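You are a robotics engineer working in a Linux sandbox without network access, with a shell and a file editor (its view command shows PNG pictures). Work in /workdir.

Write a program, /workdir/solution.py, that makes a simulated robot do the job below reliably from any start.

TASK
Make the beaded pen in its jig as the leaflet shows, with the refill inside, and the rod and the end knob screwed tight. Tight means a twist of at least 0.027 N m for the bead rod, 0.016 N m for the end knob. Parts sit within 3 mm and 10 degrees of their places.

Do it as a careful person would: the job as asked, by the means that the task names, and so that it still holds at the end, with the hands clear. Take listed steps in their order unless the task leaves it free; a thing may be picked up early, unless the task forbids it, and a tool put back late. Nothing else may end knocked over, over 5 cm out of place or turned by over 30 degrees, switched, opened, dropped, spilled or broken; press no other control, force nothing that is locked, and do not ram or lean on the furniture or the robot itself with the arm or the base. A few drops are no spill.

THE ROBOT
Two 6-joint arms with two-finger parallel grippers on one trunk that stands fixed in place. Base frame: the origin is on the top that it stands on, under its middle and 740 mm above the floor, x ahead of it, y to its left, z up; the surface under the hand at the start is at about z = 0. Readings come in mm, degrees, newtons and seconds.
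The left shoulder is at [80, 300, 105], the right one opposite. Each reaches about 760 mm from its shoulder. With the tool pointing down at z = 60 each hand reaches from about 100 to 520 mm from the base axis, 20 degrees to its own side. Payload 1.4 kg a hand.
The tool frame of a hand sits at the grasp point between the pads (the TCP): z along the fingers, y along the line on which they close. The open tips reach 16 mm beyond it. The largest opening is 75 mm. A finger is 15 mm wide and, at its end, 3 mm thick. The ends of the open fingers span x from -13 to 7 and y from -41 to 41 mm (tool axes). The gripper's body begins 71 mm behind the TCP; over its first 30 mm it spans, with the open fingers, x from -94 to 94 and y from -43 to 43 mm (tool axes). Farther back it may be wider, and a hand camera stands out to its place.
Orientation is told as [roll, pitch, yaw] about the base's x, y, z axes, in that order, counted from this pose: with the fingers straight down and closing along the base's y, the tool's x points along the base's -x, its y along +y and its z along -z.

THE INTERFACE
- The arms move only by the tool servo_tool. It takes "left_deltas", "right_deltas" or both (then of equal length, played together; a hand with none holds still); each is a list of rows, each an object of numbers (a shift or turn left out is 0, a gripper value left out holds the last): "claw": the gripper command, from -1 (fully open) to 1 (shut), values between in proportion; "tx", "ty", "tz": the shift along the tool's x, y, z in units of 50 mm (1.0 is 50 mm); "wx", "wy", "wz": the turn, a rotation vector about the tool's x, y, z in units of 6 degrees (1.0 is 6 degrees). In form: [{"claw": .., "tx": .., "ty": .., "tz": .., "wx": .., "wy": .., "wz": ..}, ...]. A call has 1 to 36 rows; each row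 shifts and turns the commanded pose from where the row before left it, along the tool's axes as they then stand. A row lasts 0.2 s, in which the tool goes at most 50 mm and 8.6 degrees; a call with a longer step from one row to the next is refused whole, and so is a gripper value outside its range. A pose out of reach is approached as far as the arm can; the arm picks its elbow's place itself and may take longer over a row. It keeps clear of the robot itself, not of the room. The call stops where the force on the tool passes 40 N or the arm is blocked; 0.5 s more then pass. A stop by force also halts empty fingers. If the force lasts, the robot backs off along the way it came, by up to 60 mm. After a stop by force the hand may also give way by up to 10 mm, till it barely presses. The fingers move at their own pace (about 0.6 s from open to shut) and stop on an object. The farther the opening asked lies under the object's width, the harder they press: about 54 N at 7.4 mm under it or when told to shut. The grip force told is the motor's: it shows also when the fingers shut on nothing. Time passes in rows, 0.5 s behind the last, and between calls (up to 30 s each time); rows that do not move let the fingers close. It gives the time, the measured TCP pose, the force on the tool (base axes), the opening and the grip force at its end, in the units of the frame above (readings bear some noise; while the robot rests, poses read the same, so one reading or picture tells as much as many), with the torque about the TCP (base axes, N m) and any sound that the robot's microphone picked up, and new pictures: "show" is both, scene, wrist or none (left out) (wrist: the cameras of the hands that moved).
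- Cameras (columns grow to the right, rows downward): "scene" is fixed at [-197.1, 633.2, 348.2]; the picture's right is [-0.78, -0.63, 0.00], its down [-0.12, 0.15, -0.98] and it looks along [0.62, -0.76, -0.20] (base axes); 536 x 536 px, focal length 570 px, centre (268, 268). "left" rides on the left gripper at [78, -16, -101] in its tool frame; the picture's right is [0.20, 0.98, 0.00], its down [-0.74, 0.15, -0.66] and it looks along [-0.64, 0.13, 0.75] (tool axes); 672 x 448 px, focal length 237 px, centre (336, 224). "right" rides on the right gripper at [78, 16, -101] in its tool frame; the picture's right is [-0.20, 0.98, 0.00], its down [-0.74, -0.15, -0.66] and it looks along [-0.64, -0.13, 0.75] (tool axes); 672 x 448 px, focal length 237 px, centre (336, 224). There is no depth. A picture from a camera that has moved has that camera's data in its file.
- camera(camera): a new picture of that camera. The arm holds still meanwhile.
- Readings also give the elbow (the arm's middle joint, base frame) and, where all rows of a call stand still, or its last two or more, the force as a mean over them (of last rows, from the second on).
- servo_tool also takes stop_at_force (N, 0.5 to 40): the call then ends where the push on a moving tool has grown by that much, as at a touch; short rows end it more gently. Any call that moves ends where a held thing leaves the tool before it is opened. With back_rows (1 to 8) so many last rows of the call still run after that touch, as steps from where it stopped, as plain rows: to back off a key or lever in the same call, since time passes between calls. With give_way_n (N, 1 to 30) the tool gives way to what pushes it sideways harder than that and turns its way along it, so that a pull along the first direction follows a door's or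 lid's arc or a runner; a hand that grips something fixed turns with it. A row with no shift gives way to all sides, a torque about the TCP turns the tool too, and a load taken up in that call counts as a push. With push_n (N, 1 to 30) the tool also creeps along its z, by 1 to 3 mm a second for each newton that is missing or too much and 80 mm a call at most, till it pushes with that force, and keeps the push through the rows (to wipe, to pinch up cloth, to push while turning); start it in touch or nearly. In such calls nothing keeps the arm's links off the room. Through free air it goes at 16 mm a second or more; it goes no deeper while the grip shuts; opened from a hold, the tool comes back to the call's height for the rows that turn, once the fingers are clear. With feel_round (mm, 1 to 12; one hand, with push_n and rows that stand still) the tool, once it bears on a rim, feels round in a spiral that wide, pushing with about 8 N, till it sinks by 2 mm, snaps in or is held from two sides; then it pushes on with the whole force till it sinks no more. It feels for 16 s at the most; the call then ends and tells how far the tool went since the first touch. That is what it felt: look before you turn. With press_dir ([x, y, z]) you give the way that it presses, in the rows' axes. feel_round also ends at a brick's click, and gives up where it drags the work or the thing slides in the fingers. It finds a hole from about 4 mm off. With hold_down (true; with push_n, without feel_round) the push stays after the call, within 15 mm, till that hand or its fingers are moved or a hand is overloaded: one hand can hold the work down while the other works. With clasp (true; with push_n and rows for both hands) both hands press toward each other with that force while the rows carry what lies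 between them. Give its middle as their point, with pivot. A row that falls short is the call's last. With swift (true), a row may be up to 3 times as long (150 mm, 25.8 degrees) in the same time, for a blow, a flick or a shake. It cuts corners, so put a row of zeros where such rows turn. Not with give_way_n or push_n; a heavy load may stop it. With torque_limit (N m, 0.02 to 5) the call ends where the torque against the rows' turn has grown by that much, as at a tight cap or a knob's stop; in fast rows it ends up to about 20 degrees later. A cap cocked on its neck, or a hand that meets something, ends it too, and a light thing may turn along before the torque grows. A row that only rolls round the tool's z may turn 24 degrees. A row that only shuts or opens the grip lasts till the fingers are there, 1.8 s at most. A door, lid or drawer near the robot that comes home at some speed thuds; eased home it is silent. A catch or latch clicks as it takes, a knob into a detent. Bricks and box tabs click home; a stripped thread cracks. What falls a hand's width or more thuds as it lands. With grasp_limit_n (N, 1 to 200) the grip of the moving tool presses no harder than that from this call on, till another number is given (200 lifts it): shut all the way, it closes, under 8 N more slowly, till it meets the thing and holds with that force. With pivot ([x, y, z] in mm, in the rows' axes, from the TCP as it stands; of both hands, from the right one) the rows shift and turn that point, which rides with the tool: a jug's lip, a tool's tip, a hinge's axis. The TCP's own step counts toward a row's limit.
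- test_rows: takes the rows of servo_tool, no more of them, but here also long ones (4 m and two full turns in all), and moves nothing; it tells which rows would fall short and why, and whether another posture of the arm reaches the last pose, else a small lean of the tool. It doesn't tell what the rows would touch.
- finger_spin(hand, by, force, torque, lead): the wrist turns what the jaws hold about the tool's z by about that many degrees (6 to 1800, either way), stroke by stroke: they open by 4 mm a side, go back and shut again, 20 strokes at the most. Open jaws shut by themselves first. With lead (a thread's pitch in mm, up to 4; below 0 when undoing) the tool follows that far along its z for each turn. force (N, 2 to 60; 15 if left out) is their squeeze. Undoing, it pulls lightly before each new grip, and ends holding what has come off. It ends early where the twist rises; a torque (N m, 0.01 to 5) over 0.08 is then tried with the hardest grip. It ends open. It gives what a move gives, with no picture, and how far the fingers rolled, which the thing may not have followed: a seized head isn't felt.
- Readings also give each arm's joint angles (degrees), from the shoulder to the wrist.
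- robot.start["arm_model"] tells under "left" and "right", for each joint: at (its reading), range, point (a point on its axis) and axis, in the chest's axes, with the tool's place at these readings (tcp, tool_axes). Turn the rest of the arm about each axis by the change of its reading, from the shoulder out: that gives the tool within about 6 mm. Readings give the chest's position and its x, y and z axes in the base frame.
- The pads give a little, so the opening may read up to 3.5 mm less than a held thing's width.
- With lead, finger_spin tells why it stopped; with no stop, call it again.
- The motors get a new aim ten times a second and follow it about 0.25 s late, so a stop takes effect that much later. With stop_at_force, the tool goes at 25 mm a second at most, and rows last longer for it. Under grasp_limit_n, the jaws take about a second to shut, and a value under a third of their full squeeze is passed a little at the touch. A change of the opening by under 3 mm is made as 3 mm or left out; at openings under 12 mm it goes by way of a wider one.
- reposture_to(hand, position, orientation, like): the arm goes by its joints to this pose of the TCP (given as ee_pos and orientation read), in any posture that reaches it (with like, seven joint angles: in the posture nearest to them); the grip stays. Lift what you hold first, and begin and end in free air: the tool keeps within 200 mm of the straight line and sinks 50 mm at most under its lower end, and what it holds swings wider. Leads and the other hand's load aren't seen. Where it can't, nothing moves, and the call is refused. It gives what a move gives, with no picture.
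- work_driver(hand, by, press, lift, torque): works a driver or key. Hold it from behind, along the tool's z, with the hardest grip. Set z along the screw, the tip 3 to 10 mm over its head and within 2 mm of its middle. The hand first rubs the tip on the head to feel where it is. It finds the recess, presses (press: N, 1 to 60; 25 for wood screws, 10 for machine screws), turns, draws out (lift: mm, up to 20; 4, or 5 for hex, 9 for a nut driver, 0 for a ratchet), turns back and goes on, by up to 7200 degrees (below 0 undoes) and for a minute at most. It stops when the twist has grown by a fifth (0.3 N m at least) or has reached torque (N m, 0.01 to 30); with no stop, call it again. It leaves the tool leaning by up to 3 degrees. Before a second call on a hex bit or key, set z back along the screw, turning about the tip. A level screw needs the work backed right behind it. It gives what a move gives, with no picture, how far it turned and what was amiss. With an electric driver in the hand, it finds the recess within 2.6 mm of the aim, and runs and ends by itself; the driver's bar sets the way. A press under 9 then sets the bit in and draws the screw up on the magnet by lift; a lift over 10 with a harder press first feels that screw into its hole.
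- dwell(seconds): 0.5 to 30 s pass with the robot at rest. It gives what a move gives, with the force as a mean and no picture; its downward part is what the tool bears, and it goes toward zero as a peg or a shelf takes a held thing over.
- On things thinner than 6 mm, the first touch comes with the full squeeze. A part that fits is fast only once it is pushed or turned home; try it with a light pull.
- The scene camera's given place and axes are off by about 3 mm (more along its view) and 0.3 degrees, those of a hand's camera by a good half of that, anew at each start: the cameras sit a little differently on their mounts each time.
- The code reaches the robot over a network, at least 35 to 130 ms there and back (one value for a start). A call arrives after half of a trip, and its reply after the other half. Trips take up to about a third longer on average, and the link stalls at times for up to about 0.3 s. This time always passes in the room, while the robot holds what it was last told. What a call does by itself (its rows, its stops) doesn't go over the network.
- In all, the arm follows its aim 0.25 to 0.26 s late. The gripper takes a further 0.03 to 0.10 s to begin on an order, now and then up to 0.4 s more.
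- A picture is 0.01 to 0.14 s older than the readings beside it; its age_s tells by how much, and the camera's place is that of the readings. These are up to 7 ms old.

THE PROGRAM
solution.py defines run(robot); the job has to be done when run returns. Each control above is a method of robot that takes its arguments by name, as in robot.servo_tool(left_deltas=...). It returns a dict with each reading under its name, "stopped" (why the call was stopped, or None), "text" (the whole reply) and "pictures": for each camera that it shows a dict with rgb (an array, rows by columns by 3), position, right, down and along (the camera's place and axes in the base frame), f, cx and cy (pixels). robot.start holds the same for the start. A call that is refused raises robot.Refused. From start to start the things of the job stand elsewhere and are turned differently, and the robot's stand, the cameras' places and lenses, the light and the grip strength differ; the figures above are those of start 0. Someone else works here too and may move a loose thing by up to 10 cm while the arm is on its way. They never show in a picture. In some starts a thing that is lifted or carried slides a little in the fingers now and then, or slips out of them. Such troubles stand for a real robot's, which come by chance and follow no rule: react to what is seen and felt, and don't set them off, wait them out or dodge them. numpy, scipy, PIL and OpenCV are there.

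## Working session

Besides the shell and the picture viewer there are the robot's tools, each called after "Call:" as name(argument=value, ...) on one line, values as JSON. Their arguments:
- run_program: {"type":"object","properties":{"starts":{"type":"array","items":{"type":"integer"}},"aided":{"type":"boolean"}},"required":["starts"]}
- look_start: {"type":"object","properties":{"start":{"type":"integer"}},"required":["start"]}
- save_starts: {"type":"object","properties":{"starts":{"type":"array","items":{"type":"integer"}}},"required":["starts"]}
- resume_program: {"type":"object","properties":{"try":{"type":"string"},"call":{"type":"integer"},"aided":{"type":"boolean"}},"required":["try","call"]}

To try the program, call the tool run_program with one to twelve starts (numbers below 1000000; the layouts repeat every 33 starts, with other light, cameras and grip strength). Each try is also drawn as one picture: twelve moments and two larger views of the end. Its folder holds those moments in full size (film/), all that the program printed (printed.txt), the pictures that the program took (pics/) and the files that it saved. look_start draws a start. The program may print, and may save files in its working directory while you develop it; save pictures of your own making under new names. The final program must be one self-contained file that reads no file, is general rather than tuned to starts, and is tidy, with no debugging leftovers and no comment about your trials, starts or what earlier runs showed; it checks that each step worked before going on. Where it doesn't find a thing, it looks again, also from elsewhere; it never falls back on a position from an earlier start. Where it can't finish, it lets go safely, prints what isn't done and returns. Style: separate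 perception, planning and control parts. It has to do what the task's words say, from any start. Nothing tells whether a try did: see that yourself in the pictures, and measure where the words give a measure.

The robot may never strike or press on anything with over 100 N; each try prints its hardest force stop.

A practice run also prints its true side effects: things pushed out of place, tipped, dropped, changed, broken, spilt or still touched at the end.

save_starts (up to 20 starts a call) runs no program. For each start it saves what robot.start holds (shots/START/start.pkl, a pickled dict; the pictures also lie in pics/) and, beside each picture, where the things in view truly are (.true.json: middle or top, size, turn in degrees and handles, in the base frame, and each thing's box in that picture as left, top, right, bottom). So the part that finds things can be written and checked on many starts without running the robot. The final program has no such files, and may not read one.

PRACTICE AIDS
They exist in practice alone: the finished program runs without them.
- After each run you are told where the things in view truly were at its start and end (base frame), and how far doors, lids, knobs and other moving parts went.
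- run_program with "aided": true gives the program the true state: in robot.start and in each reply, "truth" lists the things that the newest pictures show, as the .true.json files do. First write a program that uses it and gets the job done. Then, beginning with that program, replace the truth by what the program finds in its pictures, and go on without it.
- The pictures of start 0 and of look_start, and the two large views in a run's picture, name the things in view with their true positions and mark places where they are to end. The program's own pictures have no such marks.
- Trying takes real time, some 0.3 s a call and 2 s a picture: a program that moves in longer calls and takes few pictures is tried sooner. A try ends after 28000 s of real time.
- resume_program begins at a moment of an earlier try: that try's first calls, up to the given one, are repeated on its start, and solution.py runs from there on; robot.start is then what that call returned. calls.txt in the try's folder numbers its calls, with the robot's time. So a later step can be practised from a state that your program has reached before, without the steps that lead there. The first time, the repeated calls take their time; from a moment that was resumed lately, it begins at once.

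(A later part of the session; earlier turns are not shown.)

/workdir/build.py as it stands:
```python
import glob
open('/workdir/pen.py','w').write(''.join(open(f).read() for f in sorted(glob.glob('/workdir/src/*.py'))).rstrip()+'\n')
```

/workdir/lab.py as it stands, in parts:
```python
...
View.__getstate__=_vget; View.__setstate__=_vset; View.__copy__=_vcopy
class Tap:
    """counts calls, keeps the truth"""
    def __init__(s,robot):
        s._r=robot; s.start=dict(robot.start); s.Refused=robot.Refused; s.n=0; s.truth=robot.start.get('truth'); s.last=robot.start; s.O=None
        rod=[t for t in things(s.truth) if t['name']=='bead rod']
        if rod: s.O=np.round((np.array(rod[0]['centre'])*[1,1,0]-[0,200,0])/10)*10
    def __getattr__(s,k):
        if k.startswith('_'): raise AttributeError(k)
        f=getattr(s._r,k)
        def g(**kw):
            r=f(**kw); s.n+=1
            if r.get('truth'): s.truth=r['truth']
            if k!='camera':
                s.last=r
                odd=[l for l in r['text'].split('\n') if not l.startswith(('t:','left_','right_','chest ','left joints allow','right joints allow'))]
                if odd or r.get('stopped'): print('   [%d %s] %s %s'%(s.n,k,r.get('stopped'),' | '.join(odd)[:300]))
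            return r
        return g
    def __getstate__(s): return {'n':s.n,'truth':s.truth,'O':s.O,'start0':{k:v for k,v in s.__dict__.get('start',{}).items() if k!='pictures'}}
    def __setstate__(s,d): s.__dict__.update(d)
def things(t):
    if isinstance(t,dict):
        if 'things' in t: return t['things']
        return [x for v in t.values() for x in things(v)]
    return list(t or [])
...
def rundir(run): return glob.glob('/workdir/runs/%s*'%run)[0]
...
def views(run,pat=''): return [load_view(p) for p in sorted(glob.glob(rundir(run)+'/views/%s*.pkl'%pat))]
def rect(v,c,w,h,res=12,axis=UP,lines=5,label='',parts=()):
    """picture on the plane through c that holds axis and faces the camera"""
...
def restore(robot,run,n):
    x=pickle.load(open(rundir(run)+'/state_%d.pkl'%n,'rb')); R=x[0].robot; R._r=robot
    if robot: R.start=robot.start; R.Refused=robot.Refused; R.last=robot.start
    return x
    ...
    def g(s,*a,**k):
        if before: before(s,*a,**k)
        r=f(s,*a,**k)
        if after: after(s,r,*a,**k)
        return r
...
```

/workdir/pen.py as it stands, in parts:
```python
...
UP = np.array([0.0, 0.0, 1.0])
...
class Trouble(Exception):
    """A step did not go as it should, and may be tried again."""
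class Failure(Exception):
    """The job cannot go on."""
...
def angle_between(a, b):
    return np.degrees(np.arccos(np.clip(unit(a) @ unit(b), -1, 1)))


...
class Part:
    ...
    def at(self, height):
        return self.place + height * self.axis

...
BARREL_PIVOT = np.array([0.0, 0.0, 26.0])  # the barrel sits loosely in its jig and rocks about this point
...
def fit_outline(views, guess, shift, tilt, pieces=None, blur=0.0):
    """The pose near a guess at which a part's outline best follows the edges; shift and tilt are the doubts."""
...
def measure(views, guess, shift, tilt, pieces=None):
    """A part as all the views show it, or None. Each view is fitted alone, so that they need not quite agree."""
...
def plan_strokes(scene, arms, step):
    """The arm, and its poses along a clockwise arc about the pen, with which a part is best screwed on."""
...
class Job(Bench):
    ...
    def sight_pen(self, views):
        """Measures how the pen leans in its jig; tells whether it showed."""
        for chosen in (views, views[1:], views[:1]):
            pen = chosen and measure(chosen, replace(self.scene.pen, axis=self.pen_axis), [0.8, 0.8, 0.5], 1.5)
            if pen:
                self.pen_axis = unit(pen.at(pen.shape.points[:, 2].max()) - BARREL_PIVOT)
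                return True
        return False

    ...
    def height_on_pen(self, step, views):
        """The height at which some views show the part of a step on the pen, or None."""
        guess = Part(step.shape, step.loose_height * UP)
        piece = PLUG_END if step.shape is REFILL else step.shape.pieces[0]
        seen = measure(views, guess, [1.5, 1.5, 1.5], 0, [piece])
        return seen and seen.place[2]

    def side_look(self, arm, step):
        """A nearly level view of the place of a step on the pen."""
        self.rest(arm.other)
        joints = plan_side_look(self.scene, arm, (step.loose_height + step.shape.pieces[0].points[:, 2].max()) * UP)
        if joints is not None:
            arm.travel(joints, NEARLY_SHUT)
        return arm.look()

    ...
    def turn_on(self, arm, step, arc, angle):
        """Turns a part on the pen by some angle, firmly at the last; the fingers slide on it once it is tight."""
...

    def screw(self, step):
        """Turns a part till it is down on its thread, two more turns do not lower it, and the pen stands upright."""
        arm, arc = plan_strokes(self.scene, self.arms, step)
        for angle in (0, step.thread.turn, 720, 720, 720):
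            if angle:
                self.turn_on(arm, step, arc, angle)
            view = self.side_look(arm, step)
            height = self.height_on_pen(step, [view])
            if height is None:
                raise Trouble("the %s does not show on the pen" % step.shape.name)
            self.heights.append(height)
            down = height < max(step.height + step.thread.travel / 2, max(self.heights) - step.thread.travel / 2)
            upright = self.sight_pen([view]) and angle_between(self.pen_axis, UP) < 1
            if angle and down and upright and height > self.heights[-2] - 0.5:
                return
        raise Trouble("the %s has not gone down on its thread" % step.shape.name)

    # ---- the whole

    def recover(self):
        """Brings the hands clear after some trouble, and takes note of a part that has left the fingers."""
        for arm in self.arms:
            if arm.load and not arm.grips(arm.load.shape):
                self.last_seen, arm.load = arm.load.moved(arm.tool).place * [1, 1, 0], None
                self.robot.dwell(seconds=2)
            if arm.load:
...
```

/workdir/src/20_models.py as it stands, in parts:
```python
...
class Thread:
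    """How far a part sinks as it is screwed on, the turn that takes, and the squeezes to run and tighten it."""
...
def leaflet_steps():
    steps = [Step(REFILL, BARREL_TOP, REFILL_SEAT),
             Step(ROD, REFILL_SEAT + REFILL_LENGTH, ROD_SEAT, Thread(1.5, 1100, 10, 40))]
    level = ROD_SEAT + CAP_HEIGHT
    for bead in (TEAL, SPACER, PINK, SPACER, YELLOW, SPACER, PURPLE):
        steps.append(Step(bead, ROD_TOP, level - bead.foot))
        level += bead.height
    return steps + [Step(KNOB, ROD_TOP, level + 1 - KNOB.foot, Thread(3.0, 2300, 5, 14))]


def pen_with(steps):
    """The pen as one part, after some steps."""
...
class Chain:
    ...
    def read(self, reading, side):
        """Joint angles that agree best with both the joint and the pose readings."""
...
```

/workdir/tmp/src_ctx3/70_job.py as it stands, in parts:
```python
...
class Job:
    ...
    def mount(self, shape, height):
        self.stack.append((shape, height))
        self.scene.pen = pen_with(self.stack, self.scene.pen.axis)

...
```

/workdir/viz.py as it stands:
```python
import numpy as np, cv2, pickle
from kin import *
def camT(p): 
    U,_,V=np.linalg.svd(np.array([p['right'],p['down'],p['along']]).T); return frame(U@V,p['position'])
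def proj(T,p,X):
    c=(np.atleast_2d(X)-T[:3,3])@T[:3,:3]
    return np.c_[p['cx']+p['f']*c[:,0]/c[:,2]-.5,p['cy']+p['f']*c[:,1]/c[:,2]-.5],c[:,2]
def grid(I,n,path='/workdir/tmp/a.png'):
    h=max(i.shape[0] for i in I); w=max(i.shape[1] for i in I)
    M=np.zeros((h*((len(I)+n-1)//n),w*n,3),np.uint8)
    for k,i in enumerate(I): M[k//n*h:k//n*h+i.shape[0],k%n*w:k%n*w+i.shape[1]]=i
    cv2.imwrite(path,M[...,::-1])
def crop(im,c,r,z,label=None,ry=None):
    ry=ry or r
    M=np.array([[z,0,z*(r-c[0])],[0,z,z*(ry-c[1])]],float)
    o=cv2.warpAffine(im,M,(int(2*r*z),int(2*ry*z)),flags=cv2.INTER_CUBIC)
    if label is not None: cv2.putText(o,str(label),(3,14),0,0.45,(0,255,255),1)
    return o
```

Call:
run_program(starts=[0,20,24,6], aided=true)

```text
start 0: the program ran to its end; ended at 4343 s after 1666 calls; force stops 0; side effects: none; picture: runs/031_start0/film.png
truly, at the start (base frame, mm): ink refill middle [339.0, 205.0, 39.0], turned -90.0 degrees; teal bead middle [204.0, -53.0, 7.0], turned -156.0 degrees; spacer bead middle [295.0, -115.0, 20.0], turned -90.0 degrees; pink bead middle [136.0, -107.0, 10.0], turned -52.0 degrees; spacer bead middle [364.0, -126.0, 11.0], turned -93.0 degrees; yellow bead middle [405.0, 123.0, 7.0], turned -144.0 degrees; purple bead middle [442.0, 156.0, 7.0], turned -169.0 degrees; bead rod middle [340.0, 250.0, 58.0], turned -90.0 degrees; end knob middle [437.0, 244.0, 7.0], turned -122.0 degrees; white bead middle [385.0, -205.0, 24.0], turned -90.0 degrees; orange bead middle [340.0, -160.0, 24.0], turned -90.0 degrees; leaflet middle [583.0, -58.0, 133.0], turned -96.0 degrees
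truly, at the end (base frame, mm): teal bead middle [204.0, -53.0, 7.0], turned -156.0 degrees; spacer bead middle [295.0, -115.0, 20.0], turned -90.0 degrees; pink bead middle [136.0, -107.0, 10.0], turned -52.0 degrees; spacer bead middle [364.0, -126.0, 11.0], turned -93.0 degrees; yellow bead middle [405.0, 123.0, 7.0], turned -144.0 degrees; spacer bead middle [308.0, -167.0, 11.0], turned -89.0 degrees; purple bead middle [442.0, 156.0, 7.0], turned -169.0 degrees; bead rod middle [340.0, 50.0, 124.0], turned -127.0 degrees; end knob middle [437.0, 244.0, 7.0], turned -122.0 degrees; white bead middle [385.0, -205.0, 24.0], turned -90.0 degrees; orange bead middle [340.0, -160.0, 24.0], turned -90.0 degrees; pen barrel middle [340.0, 50.0, 44.0], turned -96.0 degrees
ight -0.53
   [296] height -0.57
   [331] height -0.61
   [366] height -0.53
   [401] height -0.55
Trying again, as the bead rod has not gone down on its thread.
[401] RECOVER
   [403] height None
   [405] height -0.8
[405] SCREW
   [407] height -0.71
   [454] height -0.68
   [489] height -0.71
   [524] height -0.7
   [559] height -0.76
Trying again, as the bead rod has not gone down on its thread.
[559] RECOVER
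   [561] height None
   [563] height -0.55
[563] SCREW
   [565] height -0.65
   [612] height -0.73
   [647] height -0.81
   [682] height -0.82
   [717] height -0.69
Trying again, as the bead rod has not gone down on its thread.
[717] RECOVER
   [719] height None
   [721] height -0.74
[721] SCREW
   [723] height -0.59
   [770] height -0.84
   [805] height -0.93
   [840] height -0.87
   [875] height -0.8
Trying again, as the bead rod has not gone down on its thread.
[875] RECOVER
   [877] height None
   [879] height -0.79
[879] SCREW
   [881] height -0.81
   [927] left off aim [ 0.07  0.41 -1.86  1.27  0.42  0.34] rows 24 F [-0.5, 0.5, -0.6]
   [928] height -0.98
   [963] height -0.79
   [998] height -0.85
   [1033] height -0.87
Trying again, as the bead rod has not gone down on its thread.
[1033] RECOVER
   [1035] height None
   [1037] height -0.87
[1037] SCREW
   [1039] height -0.87
   [1086] height -0.82
   [1121] height -0.89
   [1155] left off aim [ 0.05 -1.    1.53 -0.76  0.28  0.17] rows 24 F [-0.2, 0.0, 0.1]
   [1156] height -0.77
   [1191] height -0.67
Trying again, as the bead rod has not gone down on its thread.
[1191] RECOVER
   [1193] height None
   [1195] height -0.74
[1195] SCREW
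   [1197] height -0.79
   [1244] height -0.9
   [1279] height -0.79
   [1314] height -0.82
   [1349] height -0.81
Trying again, as the bead rod has not gone down on its thread.
[1349] RECOVER
   [1351] height None
   [1353] height -0.77
[1353] SCREW
   [1355] height -0.8
   [1402] height -0.85
   [1437] height -0.96
   [1472] height -1.04
   [1507] height -0.97
Trying again, as the bead rod has not gone down on its thread.
[1507] RECOVER
   [1509] height None
   [1511] height -0.92
[1511] SCREW
   [1513] height -0.9
   [1560] height -0.9
   [1595] height -0.94
   [1630] height -1.01
   [1665] height -0.85
Trying again, as the bead rod has not gone down on its thread.
Stopped, as the bead rod does not go on.
state 1665
[1665] RECOVER
Not done: bead rod, teal bead, spacer bead, pink bead, spacer bead, yellow bead, spacer bead, purple bead, end knob.
real 4796 s

start 20: the program ran to its end; ended at 3866 s after 1556 calls; force stops 0; side effects: none; picture: runs/031_start20/film.png
truly, at the start (base frame, mm): ink refill middle [339.0, 205.0, 39.0], turned -90.0 degrees; teal bead middle [224.0, 37.0, 7.0], turned -13.0 degrees; spacer bead middle [344.0, -130.0, 11.0], turned -82.0 degrees; spacer bead middle [377.0, -174.0, 11.0], turned -70.0 degrees; spacer bead middle [345.0, -196.0, 11.0], turned -96.0 degrees; purple bead middle [413.0, 9.0, 7.0], turned -148.0 degrees; bead rod middle [340.0, 250.0, 58.0], turned -90.0 degrees; end knob middle [266.0, 335.0, 6.0], turned -115.0 degrees; white bead middle [385.0, -205.0, 24.0], turned -90.0 degrees; orange bead middle [340.0, -160.0, 24.0], turned -90.0 degrees; leaflet middle [570.0, -80.0, 133.0], turned -88.0 degrees
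truly, at the end (base frame, mm): spacer bead middle [344.0, -130.0, 11.0], turned -82.0 degrees; pink bead middle [360.0, -22.0, 10.0], turned 55.0 degrees; spacer bead middle [377.0, -174.0, 11.0], turned -70.0 degrees; spacer bead middle [345.0, -196.0, 11.0], turned -96.0 degrees; purple bead middle [413.0, 9.0, 7.0], turned -148.0 degrees; bead rod middle [340.0, 50.0, 124.0], turned -125.0 degrees; end knob middle [266.0, 335.0, 6.0], turned -115.0 degrees; white bead middle [385.0, -205.0, 24.0], turned -90.0 degrees; orange bead middle [340.0, -160.0, 24.0], turned -90.0 degrees; pen barrel middle [340.0, 50.0, 44.0], turned -95.0 degrees; leaflet middle [570.0, -80.0, 133.0], turned -88.0 degrees
87] height -0.62
Trying again, as the bead rod has not gone down on its thread.
[387] RECOVER
   [389] height None
   [391] height -0.76
[391] SCREW
   [393] height -0.61
   [440] height -0.59
   [471] height -0.61
   [502] height -0.6
   [533] height -0.68
Trying again, as the bead rod has not gone down on its thread.
[533] RECOVER
   [535] height None
   [537] height -0.69
[537] SCREW
   [539] height -0.65
   [586] height -0.61
   [617] height -0.66
   [648] height -0.64
   [679] height -0.64
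Trying again, as the bead rod has not gone down on its thread.
[679] RECOVER
   [681] height None
   [683] height -0.59
[683] SCREW
   [685] height -0.52
   [732] height -0.57
   [763] height -0.58
   [794] height -0.57
   [825] height -0.59
Trying again, as the bead rod has not gone down on its thread.
[825] RECOVER
   [827] height None
   [829] height -0.65
[829] SCREW
   [831] height -0.56
   [878] height -0.65
   [879] left off aim [ 0.26  0.99 -1.7   0.63  0.27  0.24] rows 12 F [0.6, 0.6, 0.5]
   [909] height -0.6
   [940] height -0.62
   [971] height -0.73
Trying again, as the bead rod has not gone down on its thread.
[971] RECOVER
   [973] height None
   [975] height -0.65
[975] SCREW
   [977] height -0.6
   [1024] height -0.54
   [1055] height -0.61
   [1086] height -0.65
   [1117] height -0.61
Trying again, as the bead rod has not gone down on its thread.
[1117] RECOVER
   [1119] height None
   [1121] height -0.66
[1121] SCREW
   [1123] height -0.64
   [1170] height -0.7
   [1171] left off aim [ 0.06 -1.06  2.09 -1.31 -0.11  0.21] rows 12 F [-0.3, 0.5, 0.0]
   [1201] height -0.61
   [1232] height -0.62
   [1263] height -0.59
Trying again, as the bead rod has not gone down on its thread.
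[1263] RECOVER
   [1265] height None
   [1267] height -0.57
[1267] SCREW
   [1269] height -0.59
   [1316] height -0.73
   [1347] height -0.61
   [1369] left off aim [ 0.37 -0.59  0.41 -0.65  0.7   1.55] rows 19 F [-0.4, 0.0, 0.8]
   [1378] height -0.71
   [1409] height -0.66
Trying again, as the bead rod has not gone down on its thread.
[1409] RECOVER
   [1411] height None
   [1413] height -0.7
[1413] SCREW
   [1415] height -0.67
   [1462] height -0.62
   [1493] height -0.59
   [1524] height -0.62
   [1555] height -0.64
Trying again, as the bead rod has not gone down on its thread.
Stopped, as the bead rod does not go on.
state 1555
[1555] RECOVER
Not done: bead rod, teal bead, spacer bead, pink bead, spacer bead, yellow bead, spacer bead, purple bead, end knob.
real 4308 s

start 24: the program ran to its end; ended at 3987 s after 1551 calls; force stops 0; side effects: none; picture: runs/031_start24/film.png
truly, at the start (base frame, mm): ink refill middle [289.0, 205.0, 39.0], turned -90.0 degrees; teal bead middle [330.0, -70.0, 7.0], turned -170.0 degrees; spacer bead middle [254.0, -110.0, 14.0], turned -80.0 degrees; pink bead middle [290.0, -283.0, 10.0], turned 73.0 degrees; spacer bead middle [245.0, -205.0, 20.0], turned -90.0 degrees; yellow bead middle [283.0, 142.0, 7.0], turned -1.0 degrees; spacer bead middle [333.0, -171.0, 14.0], turned 170.0 degrees; purple bead middle [362.0, 98.0, 7.0], turned 131.0 degrees; bead rod middle [290.0, 250.0, 58.0], turned -90.0 degrees; end knob middle [398.0, 222.0, 7.0], turned 21.0 degrees; white bead middle [335.0, -205.0, 24.0], turned -90.0 degrees; orange bead middle [290.0, -160.0, 24.0], turned -90.0 degrees; leaflet middle [561.0, 120.0, 133.0], turned -80.0 degrees; pen barrel middle [290.0, 50.0,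 44.0], turned -90.0 degrees
truly, at the end (base frame, mm): teal bead middle [330.0, -70.0, 7.0], turned -170.0 degrees; spacer bead middle [254.0, -110.0, 14.0], turned -80.0 degrees; pink bead middle [290.0, -283.0, 10.0], turned 73.0 degrees; spacer bead middle [245.0, -205.0, 20.0], turned -90.0 degrees; spacer bead middle [333.0, -171.0, 14.0], turned 170.0 degrees; purple bead middle [362.0, 98.0, 7.0], turned 131.0 degrees; bead rod middle [290.0, 50.0, 124.0], turned -130.0 degrees; white bead middle [335.0, -205.0, 24.0], turned -90.0 degrees; orange bead middle [290.0, -160.0, 24.0], turned -90.0 degrees; pen barrel middle [290.0, 50.0, 44.0], turned -97.0 degrees; leaflet middle [561.0, 120.0, 133.0], turned -80.0 degrees
 on its thread.
[236] RECOVER
   [238] height None
   [240] height -0.5
[240] SCREW
   [242] height -0.35
   [289] height -0.36
   [320] height -0.35
   [351] height -0.46
   [382] height -0.35
Trying again, as the bead rod has not gone down on its thread.
[382] RECOVER
   [384] height None
   [386] height -0.53
[386] SCREW
   [388] height -0.44
   [435] height -0.47
   [466] height -0.39
   [497] height -0.38
   [528] height -0.34
Trying again, as the bead rod has not gone down on its thread.
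[528] RECOVER
   [530] height None
   [532] height -0.44
[532] SCREW
   [534] height -0.42
   [581] height -0.41
   [612] height -0.36
   [643] height -0.51
   [674] height -0.4
Trying again, as the bead rod has not gone down on its thread.
[674] RECOVER
   [676] height None
   [678] height -0.42
[678] SCREW
   [680] height -0.28
   [727] height -0.44
   [758] height -0.46
   [789] height -0.39
   [820] height -0.42
Trying again, as the bead rod has not gone down on its thread.
[820] RECOVER
   [822] height None
   [824] height -0.41
[824] SCREW
   [826] height -0.37
   [873] height -0.44
   [904] height -0.46
   [935] height -0.59
   [966] height -0.47
Trying again, as the bead rod has not gone down on its thread.
[966] RECOVER
   [968] height None
   [970] height -0.4
[970] SCREW
   [972] height -0.53
   [1019] height -0.4
   [1050] height -0.5
   [1081] height -0.47
   [1112] height -0.42
Trying again, as the bead rod has not gone down on its thread.
[1112] RECOVER
   [1114] height None
   [1116] height -0.55
[1116] SCREW
   [1118] height -0.4
   [1165] height -0.47
   [1196] height -0.4
   [1227] height -0.45
   [1258] height -0.47
Trying again, as the bead rod has not gone down on its thread.
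[1258] RECOVER
   [1260] height None
   [1262] height -0.4
[1262] SCREW
   [1264] height -0.37
   [1311] height -0.46
   [1342] height -0.41
   [1373] height -0.52
   [1403] left off aim [ 0.18  0.53 -1.75  0.83  0.37  0.37] rows 24 F [1.8, -2.3, 1.6]
   [1404] height -0.36
Trying again, as the bead rod has not gone down on its thread.
[1404] RECOVER
   [1406] height None
   [1408] height -0.35
[1408] SCREW
   [1410] height -0.46
   [1457] height -0.46
   [1488] height -0.5
   [1519] height -0.38
   [1550] height -0.43
Trying again, as the bead rod has not gone down on its thread.
Stopped, as the bead rod does not go on.
state 1550
[1550] RECOVER
Not done: bead rod, teal bead, spacer bead, pink bead, spacer bead, yellow bead, spacer bead, purple bead, end knob.
real 4423 s

start 6: the program ran to its end; ended at 4023 s after 1566 calls; force stops 0; side effects: none; picture: runs/031_start6/film.png
truly, at the start (base frame, mm): ink refill middle [339.0, 205.0, 39.0], turned -90.0 degrees; teal bead middle [380.0, -5.0, 7.0], turned 129.0 degrees; spacer bead middle [312.0, -124.0, 11.0], turned -66.0 degrees; pink bead middle [247.0, 25.0, 10.0], turned -83.0 degrees; spacer bead middle [305.0, -202.0, 11.0], turned -89.0 degrees; yellow bead middle [291.0, -288.0, 7.0], turned -33.0 degrees; spacer bead middle [304.0, -156.0, 14.0], turned -75.0 degrees; purple bead middle [212.0, 117.0, 7.0], turned 84.0 degrees; bead rod middle [340.0, 250.0, 58.0], turned -90.0 degrees; end knob middle [410.0, 345.0, 7.0], turned 118.0 degrees; white bead middle [385.0, -205.0, 24.0], turned -90.0 degrees; orange bead middle [340.0, -160.0, 24.0], turned -90.0 degrees; pen barrel middle [340.0, 50.0, 44.0], turned -90.0 degrees; leaflet middle [593.0, 7.0, 133.0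], turned -74.0 degrees
truly, at the end (base frame, mm): teal bead middle [380.0, -5.0, 7.0], turned 129.0 degrees; spacer bead middle [312.0, -124.0, 11.0], turned -66.0 degrees; pink bead middle [247.0, 25.0, 10.0], turned -83.0 degrees; spacer bead middle [305.0, -202.0, 11.0], turned -89.0 degrees; yellow bead middle [291.0, -288.0, 7.0], turned -33.0 degrees; spacer bead middle [304.0, -156.0, 14.0], turned -75.0 degrees; purple bead middle [212.0, 117.0, 7.0], turned 84.0 degrees; bead rod middle [340.0, 50.0, 124.0], turned -130.0 degrees; white bead middle [385.0, -205.0, 24.0], turned -90.0 degrees; orange bead middle [340.0, -160.0, 24.0], turned -90.0 degrees; pen barrel middle [340.0, 50.0, 44.0], turned -97.0 degrees
0] height -0.23
   [251] height -0.23
Trying again, as the bead rod has not gone down on its thread.
[251] RECOVER
   [253] height None
   [255] height -0.35
[255] SCREW
   [257] height -0.31
   [304] height -0.29
   [335] height -0.16
   [366] height -0.26
   [397] height -0.16
Trying again, as the bead rod has not gone down on its thread.
[397] RECOVER
   [399] height None
   [401] height -0.18
[401] SCREW
   [403] height -0.23
   [450] height -0.3
   [481] height -0.14
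   [512] height -0.16
   [543] height -0.24
Trying again, as the bead rod has not gone down on its thread.
[543] RECOVER
   [545] height None
   [547] height -0.15
[547] SCREW
   [549] height -0.23
   [596] height -0.15
   [627] height -0.23
   [658] height -0.36
   [689] height -0.27
Trying again, as the bead rod has not gone down on its thread.
[689] RECOVER
   [691] height None
   [693] height -0.16
[693] SCREW
   [695] height -0.11
   [742] height -0.15
   [773] height -0.14
   [804] height -0.24
   [835] height -0.34
Trying again, as the bead rod has not gone down on its thread.
[835] RECOVER
   [837] height None
   [839] height -0.21
[839] SCREW
   [841] height -0.25
   [888] height -0.1
   [919] height -0.19
   [950] height -0.28
   [981] height -0.21
Trying again, as the bead rod has not gone down on its thread.
[981] RECOVER
   [983] height None
   [985] height -0.18
[985] SCREW
   [987] height -0.1
   [1034] height -0.15
   [1065] height -0.37
   [1096] height -0.4
   [1127] height -0.14
Trying again, as the bead rod has not gone down on its thread.
[1127] RECOVER
   [1129] height None
   [1131] height -0.22
[1131] SCREW
   [1133] height -0.36
   [1180] height -0.27
   [1211] height -0.22
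   [1242] height -0.2
   [1273] height -0.06
Trying again, as the bead rod has not gone down on its thread.
[1273] RECOVER
   [1275] height None
   [1277] height -0.24
[1277] SCREW
   [1279] height -0.25
   [1326] height -0.25
   [1357] height -0.15
   [1388] height -0.18
   [1419] height -0.16
Trying again, as the bead rod has not gone down on its thread.
[1419] RECOVER
   [1421] height None
   [1423] height -0.23
[1423] SCREW
   [1425] height -0.3
   [1472] height -0.31
   [1503] height -0.17
   [1534] height -0.24
   [1565] height -0.24
Trying again, as the bead rod has not gone down on its thread.
Stopped, as the bead rod does not go on.
state 1565
[1565] RECOVER
Not done: bead rod, teal bead, spacer bead, pink bead, spacer bead, yellow bead, spacer bead, purple bead, end knob.
real 4460 s
```

```bash
cd /workdir
python3 - <<'EOF'
s=open('/workdir/lab.py').read()
s=s.replace("""        def g(**kw):
            r=f(**kw); s.n+=1""","""        def g(**kw):
            if time.time()-T0>LIMIT[0]: raise SystemExit('time guard')
            r=f(**kw); s.n+=1""")
s=s.replace("class Tap:","T0=time.time(); LIMIT=[1200]\nclass Tap:")
open('/workdir/lab.py','w').write(s)
EOF
for s in 0 20 24 6; do grep -v "settle\|sight in" runs/031_start$s/printed.txt | head -18 | cut -c1-150 | tr '\n' ';'; echo; done
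cat > tmp/g7.py <<'EOF'
import sys; sys.path.insert(0,'/workdir')
from lab import *
from viz import grid
import re
I=[]
for run in ('031_start0','031_start20','031_start24','031_start6'):
    ns=[int(x) for x in re.findall(r'\[(\d+)\] height',open(rundir(run)+'/printed.txt').read())][2:6]
    for n in ns:
        v=views(run,'%03d'%n)[0]; P=pen_with(leaflet_steps()[:2])
        f=fit_outline([v],P,[.8,.8,.5],1.5,blur=.25)
        print(run,n,'sup %.2f pts %d'%(f.support,f.points),f.change,'tilt %.2f'%angle_between(f.part.at(148)-BARREL_PIVOT,UP),[(t['centre']-v.O,t['tilt']) for t in things(v.truth) if 'rod' in t['name']])
    I.append(rect(v,[0,0,125],30,62,6,parts=[f.part],label=run))
grid(I,4)
EOF
python3 tmp/g7.py
```

```text
screws left [8, 3, 7, 6, 9, 3, 7] mounts 7 [0.19 0.04 0.09];screws right [6, 2, 7, 6, 6, 2, 3] mounts 4 [0.02 0.08 0.04];survey [] extra [];state 32;[32] PICK refill [  0. 155.   8.] left 9.1 lean 25 open 15;   grip 2.4 7N [24.38  0.53 61.39];   [56] left off aim [ 0.08  0.66 -1.52  1.26 -0.08 -0.15] rows 9 F [0.7, -0.4, 1.3];   [57] left off aim [ 0.1   0.65 -1.51  1.27  0.08  0.35] rows 2 F [0.9, 1.2, 0.3];   [60] height -0.48;[60] PICK bead r [  0. 200.   8.] left 9.4 lean 25 open 15;   grip 2.2 13N [20.4   0.1  52.15];   [88] height 2.34;[88] SCREW;   [91] height 1.78;   [138] height -0.37;   [173] height -0.68;   [208] height -0.63;   [243] height -0.58;
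screws left [7, 5, 8, 8, 8, 3, 5] mounts 6 [1.43 1.03 1.69];screws right [10, 3, 8, 8, 6, 2, 3] mounts 6 [0.11 0.06 0.15];survey [] extra [];state 32;[32] PICK refill [  0. 155.   8.] left 9.1 lean 25 open 15;   grip 2.0 14N [24.29  0.24 61.2 ];   [64] height -0.2;[64] PICK bead r [  0. 200.   8.] left 9.4 lean 25 open 15;   grip 2.0 28N [18.02  0.07 50.99];   [98] height 2.31;[98] SCREW;   [101] height 1.81;   [148] height -0.63;   [179] height -0.63;   [210] height -0.7;   [241] height -0.67;Trying again, as the bead rod has not gone down on its thread.;[241] RECOVER;
screws left [9, 4, 8, 8, 4, 1, 6] mounts 5 [0.09 0.04 0.04];screws right [8, 3, 7, 7, 4, 1, 3] mounts 8 [0.5  0.45 0.48];survey [] extra [];state 32;[32] PICK refill [  0. 155.   8.] left 9.5 lean 25 open 15;   grip 1.9 13N [24.27 -0.2  61.51];   [64] height -0.25;[64] PICK bead r [  0. 200.   8.] left 9.9 lean 25 open 15;   grip 1.9 28N [19.85 -0.2  51.13];   [93] height 2.25;[93] SCREW;   [96] height 2.3;   [143] height -0.18;   [174] height -0.21;   [200] left off aim [ 0.34 -0.48  0.52 -0.85  0.63  1.58] rows 19 F [1.2, 0.5, 1.6];   [205] height -0.31;   [227] left off aim [ 0.29 -0.75  0.54 -0.98  0.45  1.65] rows 19 F [-0.2, 0.2, 2.8];   [231] left off aim [ 0.53 -0.37  0.25 -0.66  0.69  1.53] rows 19 F [-0.5, 0.9, 1.0];
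screws left [8, 3, 7, 8, 8, 3, 6] mounts 7 [0.14 0.17 0.12];screws right [7, 2, 7, 6, 6, 2, 3] mounts 4 [0.13 0.13 0.05];survey [] extra [];state 32;[32] PICK refill [  0. 155.   8.] left 9.1 lean 25 open 15;   grip 2.0 14N [23.98 -0.26 62.37];   [74] height -0.3;[74] PICK bead r [  0. 200.   8.] left 9.4 lean 25 open 15;   grip 2.0 30N [19.15  0.16 51.68];   [108] height 2.45;[108] SCREW;   [111] height 1.77;   [158] height -0.22;   [189] height -0.16;   [220] height -0.23;   [251] height -0.23;Trying again, as the bead rod has not gone down on its thread.;[251] RECOVER;
031_start0 91 sup 0.57 pts 201 [-0.14  0.13 -0.14  1.24 -0.76] tilt 1.45 [(array([  0.,   0., 126.]), 0)]
031_start0 138 sup 0.59 pts 201 [-0.   -0.02 -0.38  1.3  -0.9 ] tilt 1.59 [(array([  0.,   0., 124.]), 0)]
031_start0 173 sup 0.58 pts 201 [ 0.17 -0.21 -0.32  1.35 -0.98] tilt 1.70 [(array([  0.,   0., 124.]), 0)]
031_start0 208 sup 0.59 pts 201 [ 0.09 -0.13 -0.31  1.39 -1.  ] tilt 1.74 [(array([  0.,   0., 124.]), 0)]
031_start20 101 sup 0.72 pts 199 [ 0.26 -0.1  -0.11  0.86  0.58] tilt 1.13 [(array([  0.,   0., 126.]), 0)]
031_start20 148 sup 0.73 pts 199 [ 0.19 -0.24 -0.21  1.08  0.77] tilt 1.45 [(array([  0.,   0., 124.]), 0)]
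031_start20 179 sup 0.73 pts 199 [ 0.23 -0.36 -0.1   1.34  1.03] tilt 1.86 [(array([  0.,   0., 124.]), 0)]
031_start20 210 sup 0.72 pts 199 [ 0.15 -0.33 -0.31  1.12  0.85] tilt 1.55 [(array([  0.,   0., 124.]), 0)]
031_start24 96 sup 0.60 pts 199 [ 0.03  0.1  -0.04  0.19 -0.51] tilt 0.52 [(array([  0.,   0., 126.]), 0)]
031_start24 143 sup 0.66 pts 200 [ 0.11 -0.13 -0.17  0.21 -0.7 ] tilt 0.71 [(array([  0.,   0., 124.]), 0)]
031_start24 174 sup 0.62 pts 195 [ 0.1  -0.11 -0.22  0.21 -0.72] tilt 0.73 [(array([  0.,   0., 124.]), 0)]
031_start24 205 sup 0.61 pts 193 [ 0.07 -0.13 -0.22  0.25 -0.86] tilt 0.88 [(array([  0.,   0., 124.]), 0)]
031_start6 111 sup 0.63 pts 201 [ 0.16  0.14 -0.05  0.69 -0.45] tilt 0.74 [(array([  0.,   0., 126.]), 0)]
031_start6 158 sup 0.63 pts 198 [ 0.09  0.1  -0.27  0.79 -0.46] tilt 0.87 [(array([  0.,   0., 124.]), 0)]
031_start6 189 sup 0.63 pts 199 [ 0.12  0.15 -0.29  0.68 -0.43] tilt 0.73 [(array([  0.,   0., 124.]), 0)]
031_start6 220 sup 0.64 pts 197 [ 0.18  0.08 -0.26  0.79 -0.47] tilt 0.86 [(array([  0.,   0., 124.]), 0)]
```

View /workdir/tmp/a.png

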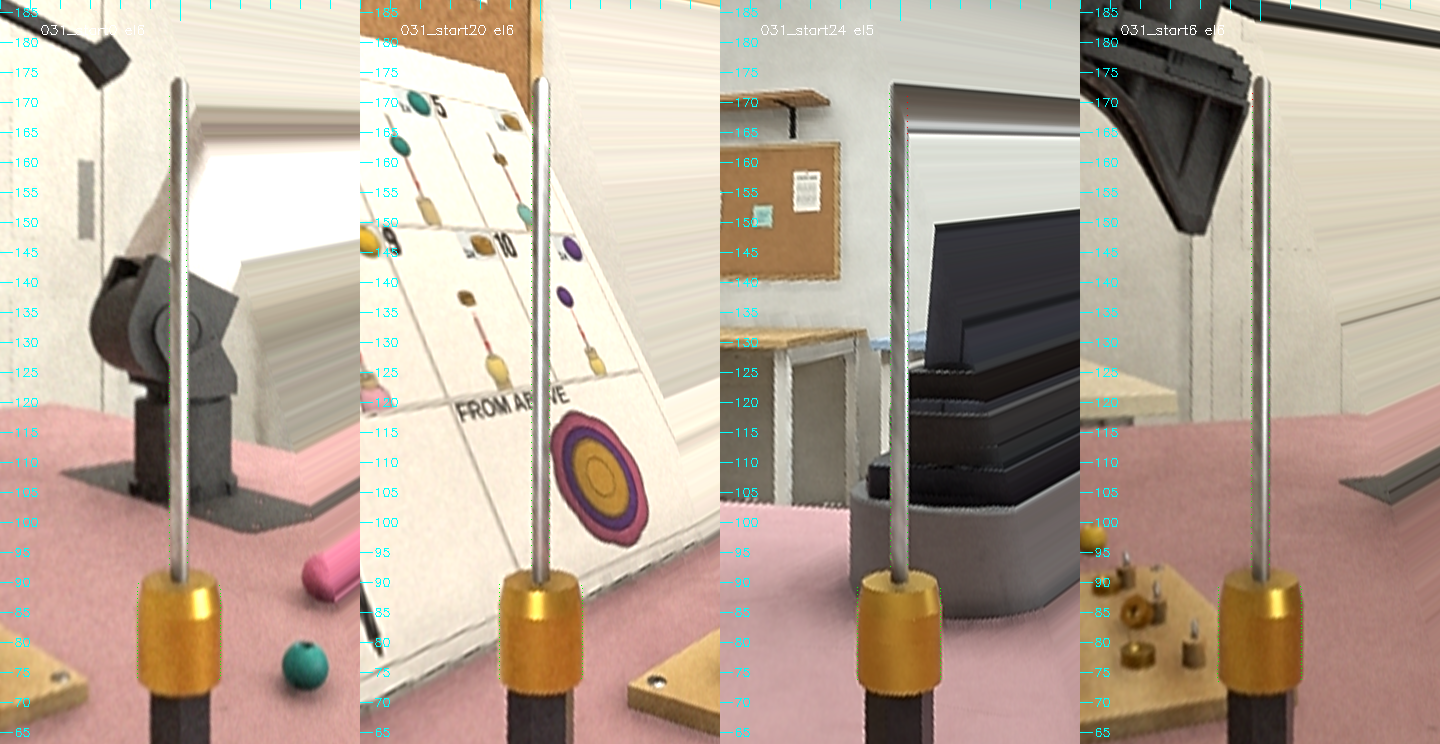

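```bash
cd /workdir && cat > tmp/e5.py <<'EOF'
import sys; sys.path.insert(0,'/workdir/tmp'); from ed import *
sub('20','Thread(1.5, 1100, 10, 40)','Thread(2.2, 1300, 10, 40)')
cut('70','    def screw(self, step):','    # ---- the whole','''    def screw(self, step):
        """Turns a part till it is down on its thread and two more turns do not lower it."""
        arm, arc = plan_strokes(self.scene, self.arms, step)
        for angle in (0, step.thread.turn, 720, 720, 720):
            if angle:
                self.turn_on(arm, step, arc, angle)
            height = self.height_on_pen(step, [self.side_look(arm, step)])
            if height is None:
                raise Trouble("the %s does not show on the pen" % step.shape.name)
            self.heights.append(height)
            halfway = max(step.loose_height, *self.heights) - step.thread.travel / 2
            if angle and self.heights[-2] - 0.5 < height < halfway:
                return
        raise Failure("the %s does not go down on its thread" % step.shape.name)

''')
sub('70','''        for chosen in (views, views[1:], views[:1]):
            pen = chosen and measure(chosen, replace(self.scene.pen, axis=self.pen_axis), [0.8, 0.8, 0.5], 1.5)
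''','''        for chosen, doubt in ((views, 1.5), (views[1:], 0.4), (views[:1], 0.4)):
            pen = measure(chosen, replace(self.scene.pen, axis=self.pen_axis), [0.8, 0.8, 0.5], doubt)
''')
sub('/workdir/lab.py',"if time.time()-T0>LIMIT[0]: raise SystemExit('time guard')","if s.n>LIMIT[0]: raise SystemExit('call guard')")
sub('/workdir/lab.py',"LIMIT=[1200]","LIMIT=[1000]")
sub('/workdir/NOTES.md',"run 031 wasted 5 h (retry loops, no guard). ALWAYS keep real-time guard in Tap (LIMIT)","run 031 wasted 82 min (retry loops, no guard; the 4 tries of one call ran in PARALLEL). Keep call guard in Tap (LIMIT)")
EOF
python3 tmp/e5.py && python3 build.py && cat > tmp/g8.py <<'EOF'
import sys; sys.path.insert(0,'/workdir')
from lab import *
for run in ('031_start20','031_start24','031_start0','029'):
    job,=restore(None,run,32)
    for a in job.arms: print(run,a.side,np.round(a.mounts,1).tolist(), a.calibration.mount[:3,3])
EOF
python3 tmp/g8.py
```

```text
031_start20 left [[79.5, -16.1, -103.0], [75.5, -13.2, -98.6], [79.3, -16.0, -103.1], [79.4, -15.9, -103.2], [79.4, -15.8, -103.2], [79.3, -16.0, -103.1]] [  79.35  -15.91 -103.12]
031_start20 right [[78.9, 17.0, -100.0], [79.2, 16.9, -99.8], [79.1, 16.9, -99.6], [79.2, 16.9, -99.9], [79.1, 16.8, -100.0], [78.9, 16.9, -100.0]] [ 79.09  16.91 -99.93]
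031_start24 left [[78.2, -16.6, -101.2], [78.5, -16.6, -101.3], [78.4, -16.6, -101.3], [78.2, -16.6, -101.3], [78.4, -16.5, -101.3]] [  78.36  -16.6  -101.3 ]
031_start24 right [[79.7, 17.1, -103.4], [79.5, 17.1, -104.5], [79.6, 17.4, -103.4], [78.3, 15.9, -104.4], [79.8, 17.2, -103.2], [79.9, 17.1, -103.3], [79.8, 17.1, -103.4], [79.9, 17.2, -103.4]] [  79.74   17.13 -103.4 ]
031_start0 left [[79.2, -14.8, -101.2], [79.1, -14.8, -101.3], [79.1, -14.7, -101.1], [78.9, -14.8, -101.2], [78.9, -14.8, -101.2], [78.8, -14.8, -101.3], [78.6, -14.8, -101.4]] [  78.91  -14.81 -101.25]
031_start0 right [[80.5, 18.0, -103.2], [80.5, 18.1, -103.3], [80.5, 17.9, -103.3], [80.5, 17.9, -103.3]] [  80.52   17.97 -103.27]
029 left [[81.0, -18.0, -104.3], [80.5, -17.5, -105.1], [80.9, -18.1, -104.2], [80.6, -18.0, -103.9], [81.0, -17.9, -104.2]] [  80.89  -18.02 -104.25]
029 right [[79.5, 15.1, -100.5], [79.6, 15.1, -100.4], [79.5, 14.8, -100.5], [79.6, 15.1, -100.5], [79.5, 14.9, -100.7]] [  79.49   15.07 -100.55]
```

```bash
cd /workdir && wc -l src/*.py && ls runs | tail -8 && cat tmp/sol_full.py
```

```text
   149 src/10_base.py
   297 src/20_models.py
   354 src/30_view.py
   293 src/40_parts.py
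   153 src/50_planning.py
   284 src/55_grasps.py
   192 src/60_arm.py
   424 src/70_job.py
  2146 total
028_start4
029_start4
030_start12
030_start5
031_start0
031_start20
031_start24
031_start6
import sys; sys.path.insert(0,'/workdir')
from lab import *
def spot(s,shape,views,low,high):
    pickle.dump((s.screened(views),shape,low,high,s.robot.truth,s.robot.O),open('spot_%d.pkl'%s.robot.n,'wb'))
wrap_method(Bench,'spot',None,spot)
wrap_method(Job,'screw',lambda s,r,st:tr(s.robot,'knob','rod','barrel'))
wrap_method(Job,'relay',None,lambda s,*a:save(s))
wrap_method(Job,'clear_away',None,lambda s,*a:save(s))
def run(robot):
    t=time.time(); pen.run(Tap(robot)); print('real %.0f s'%(time.time()-t))
```

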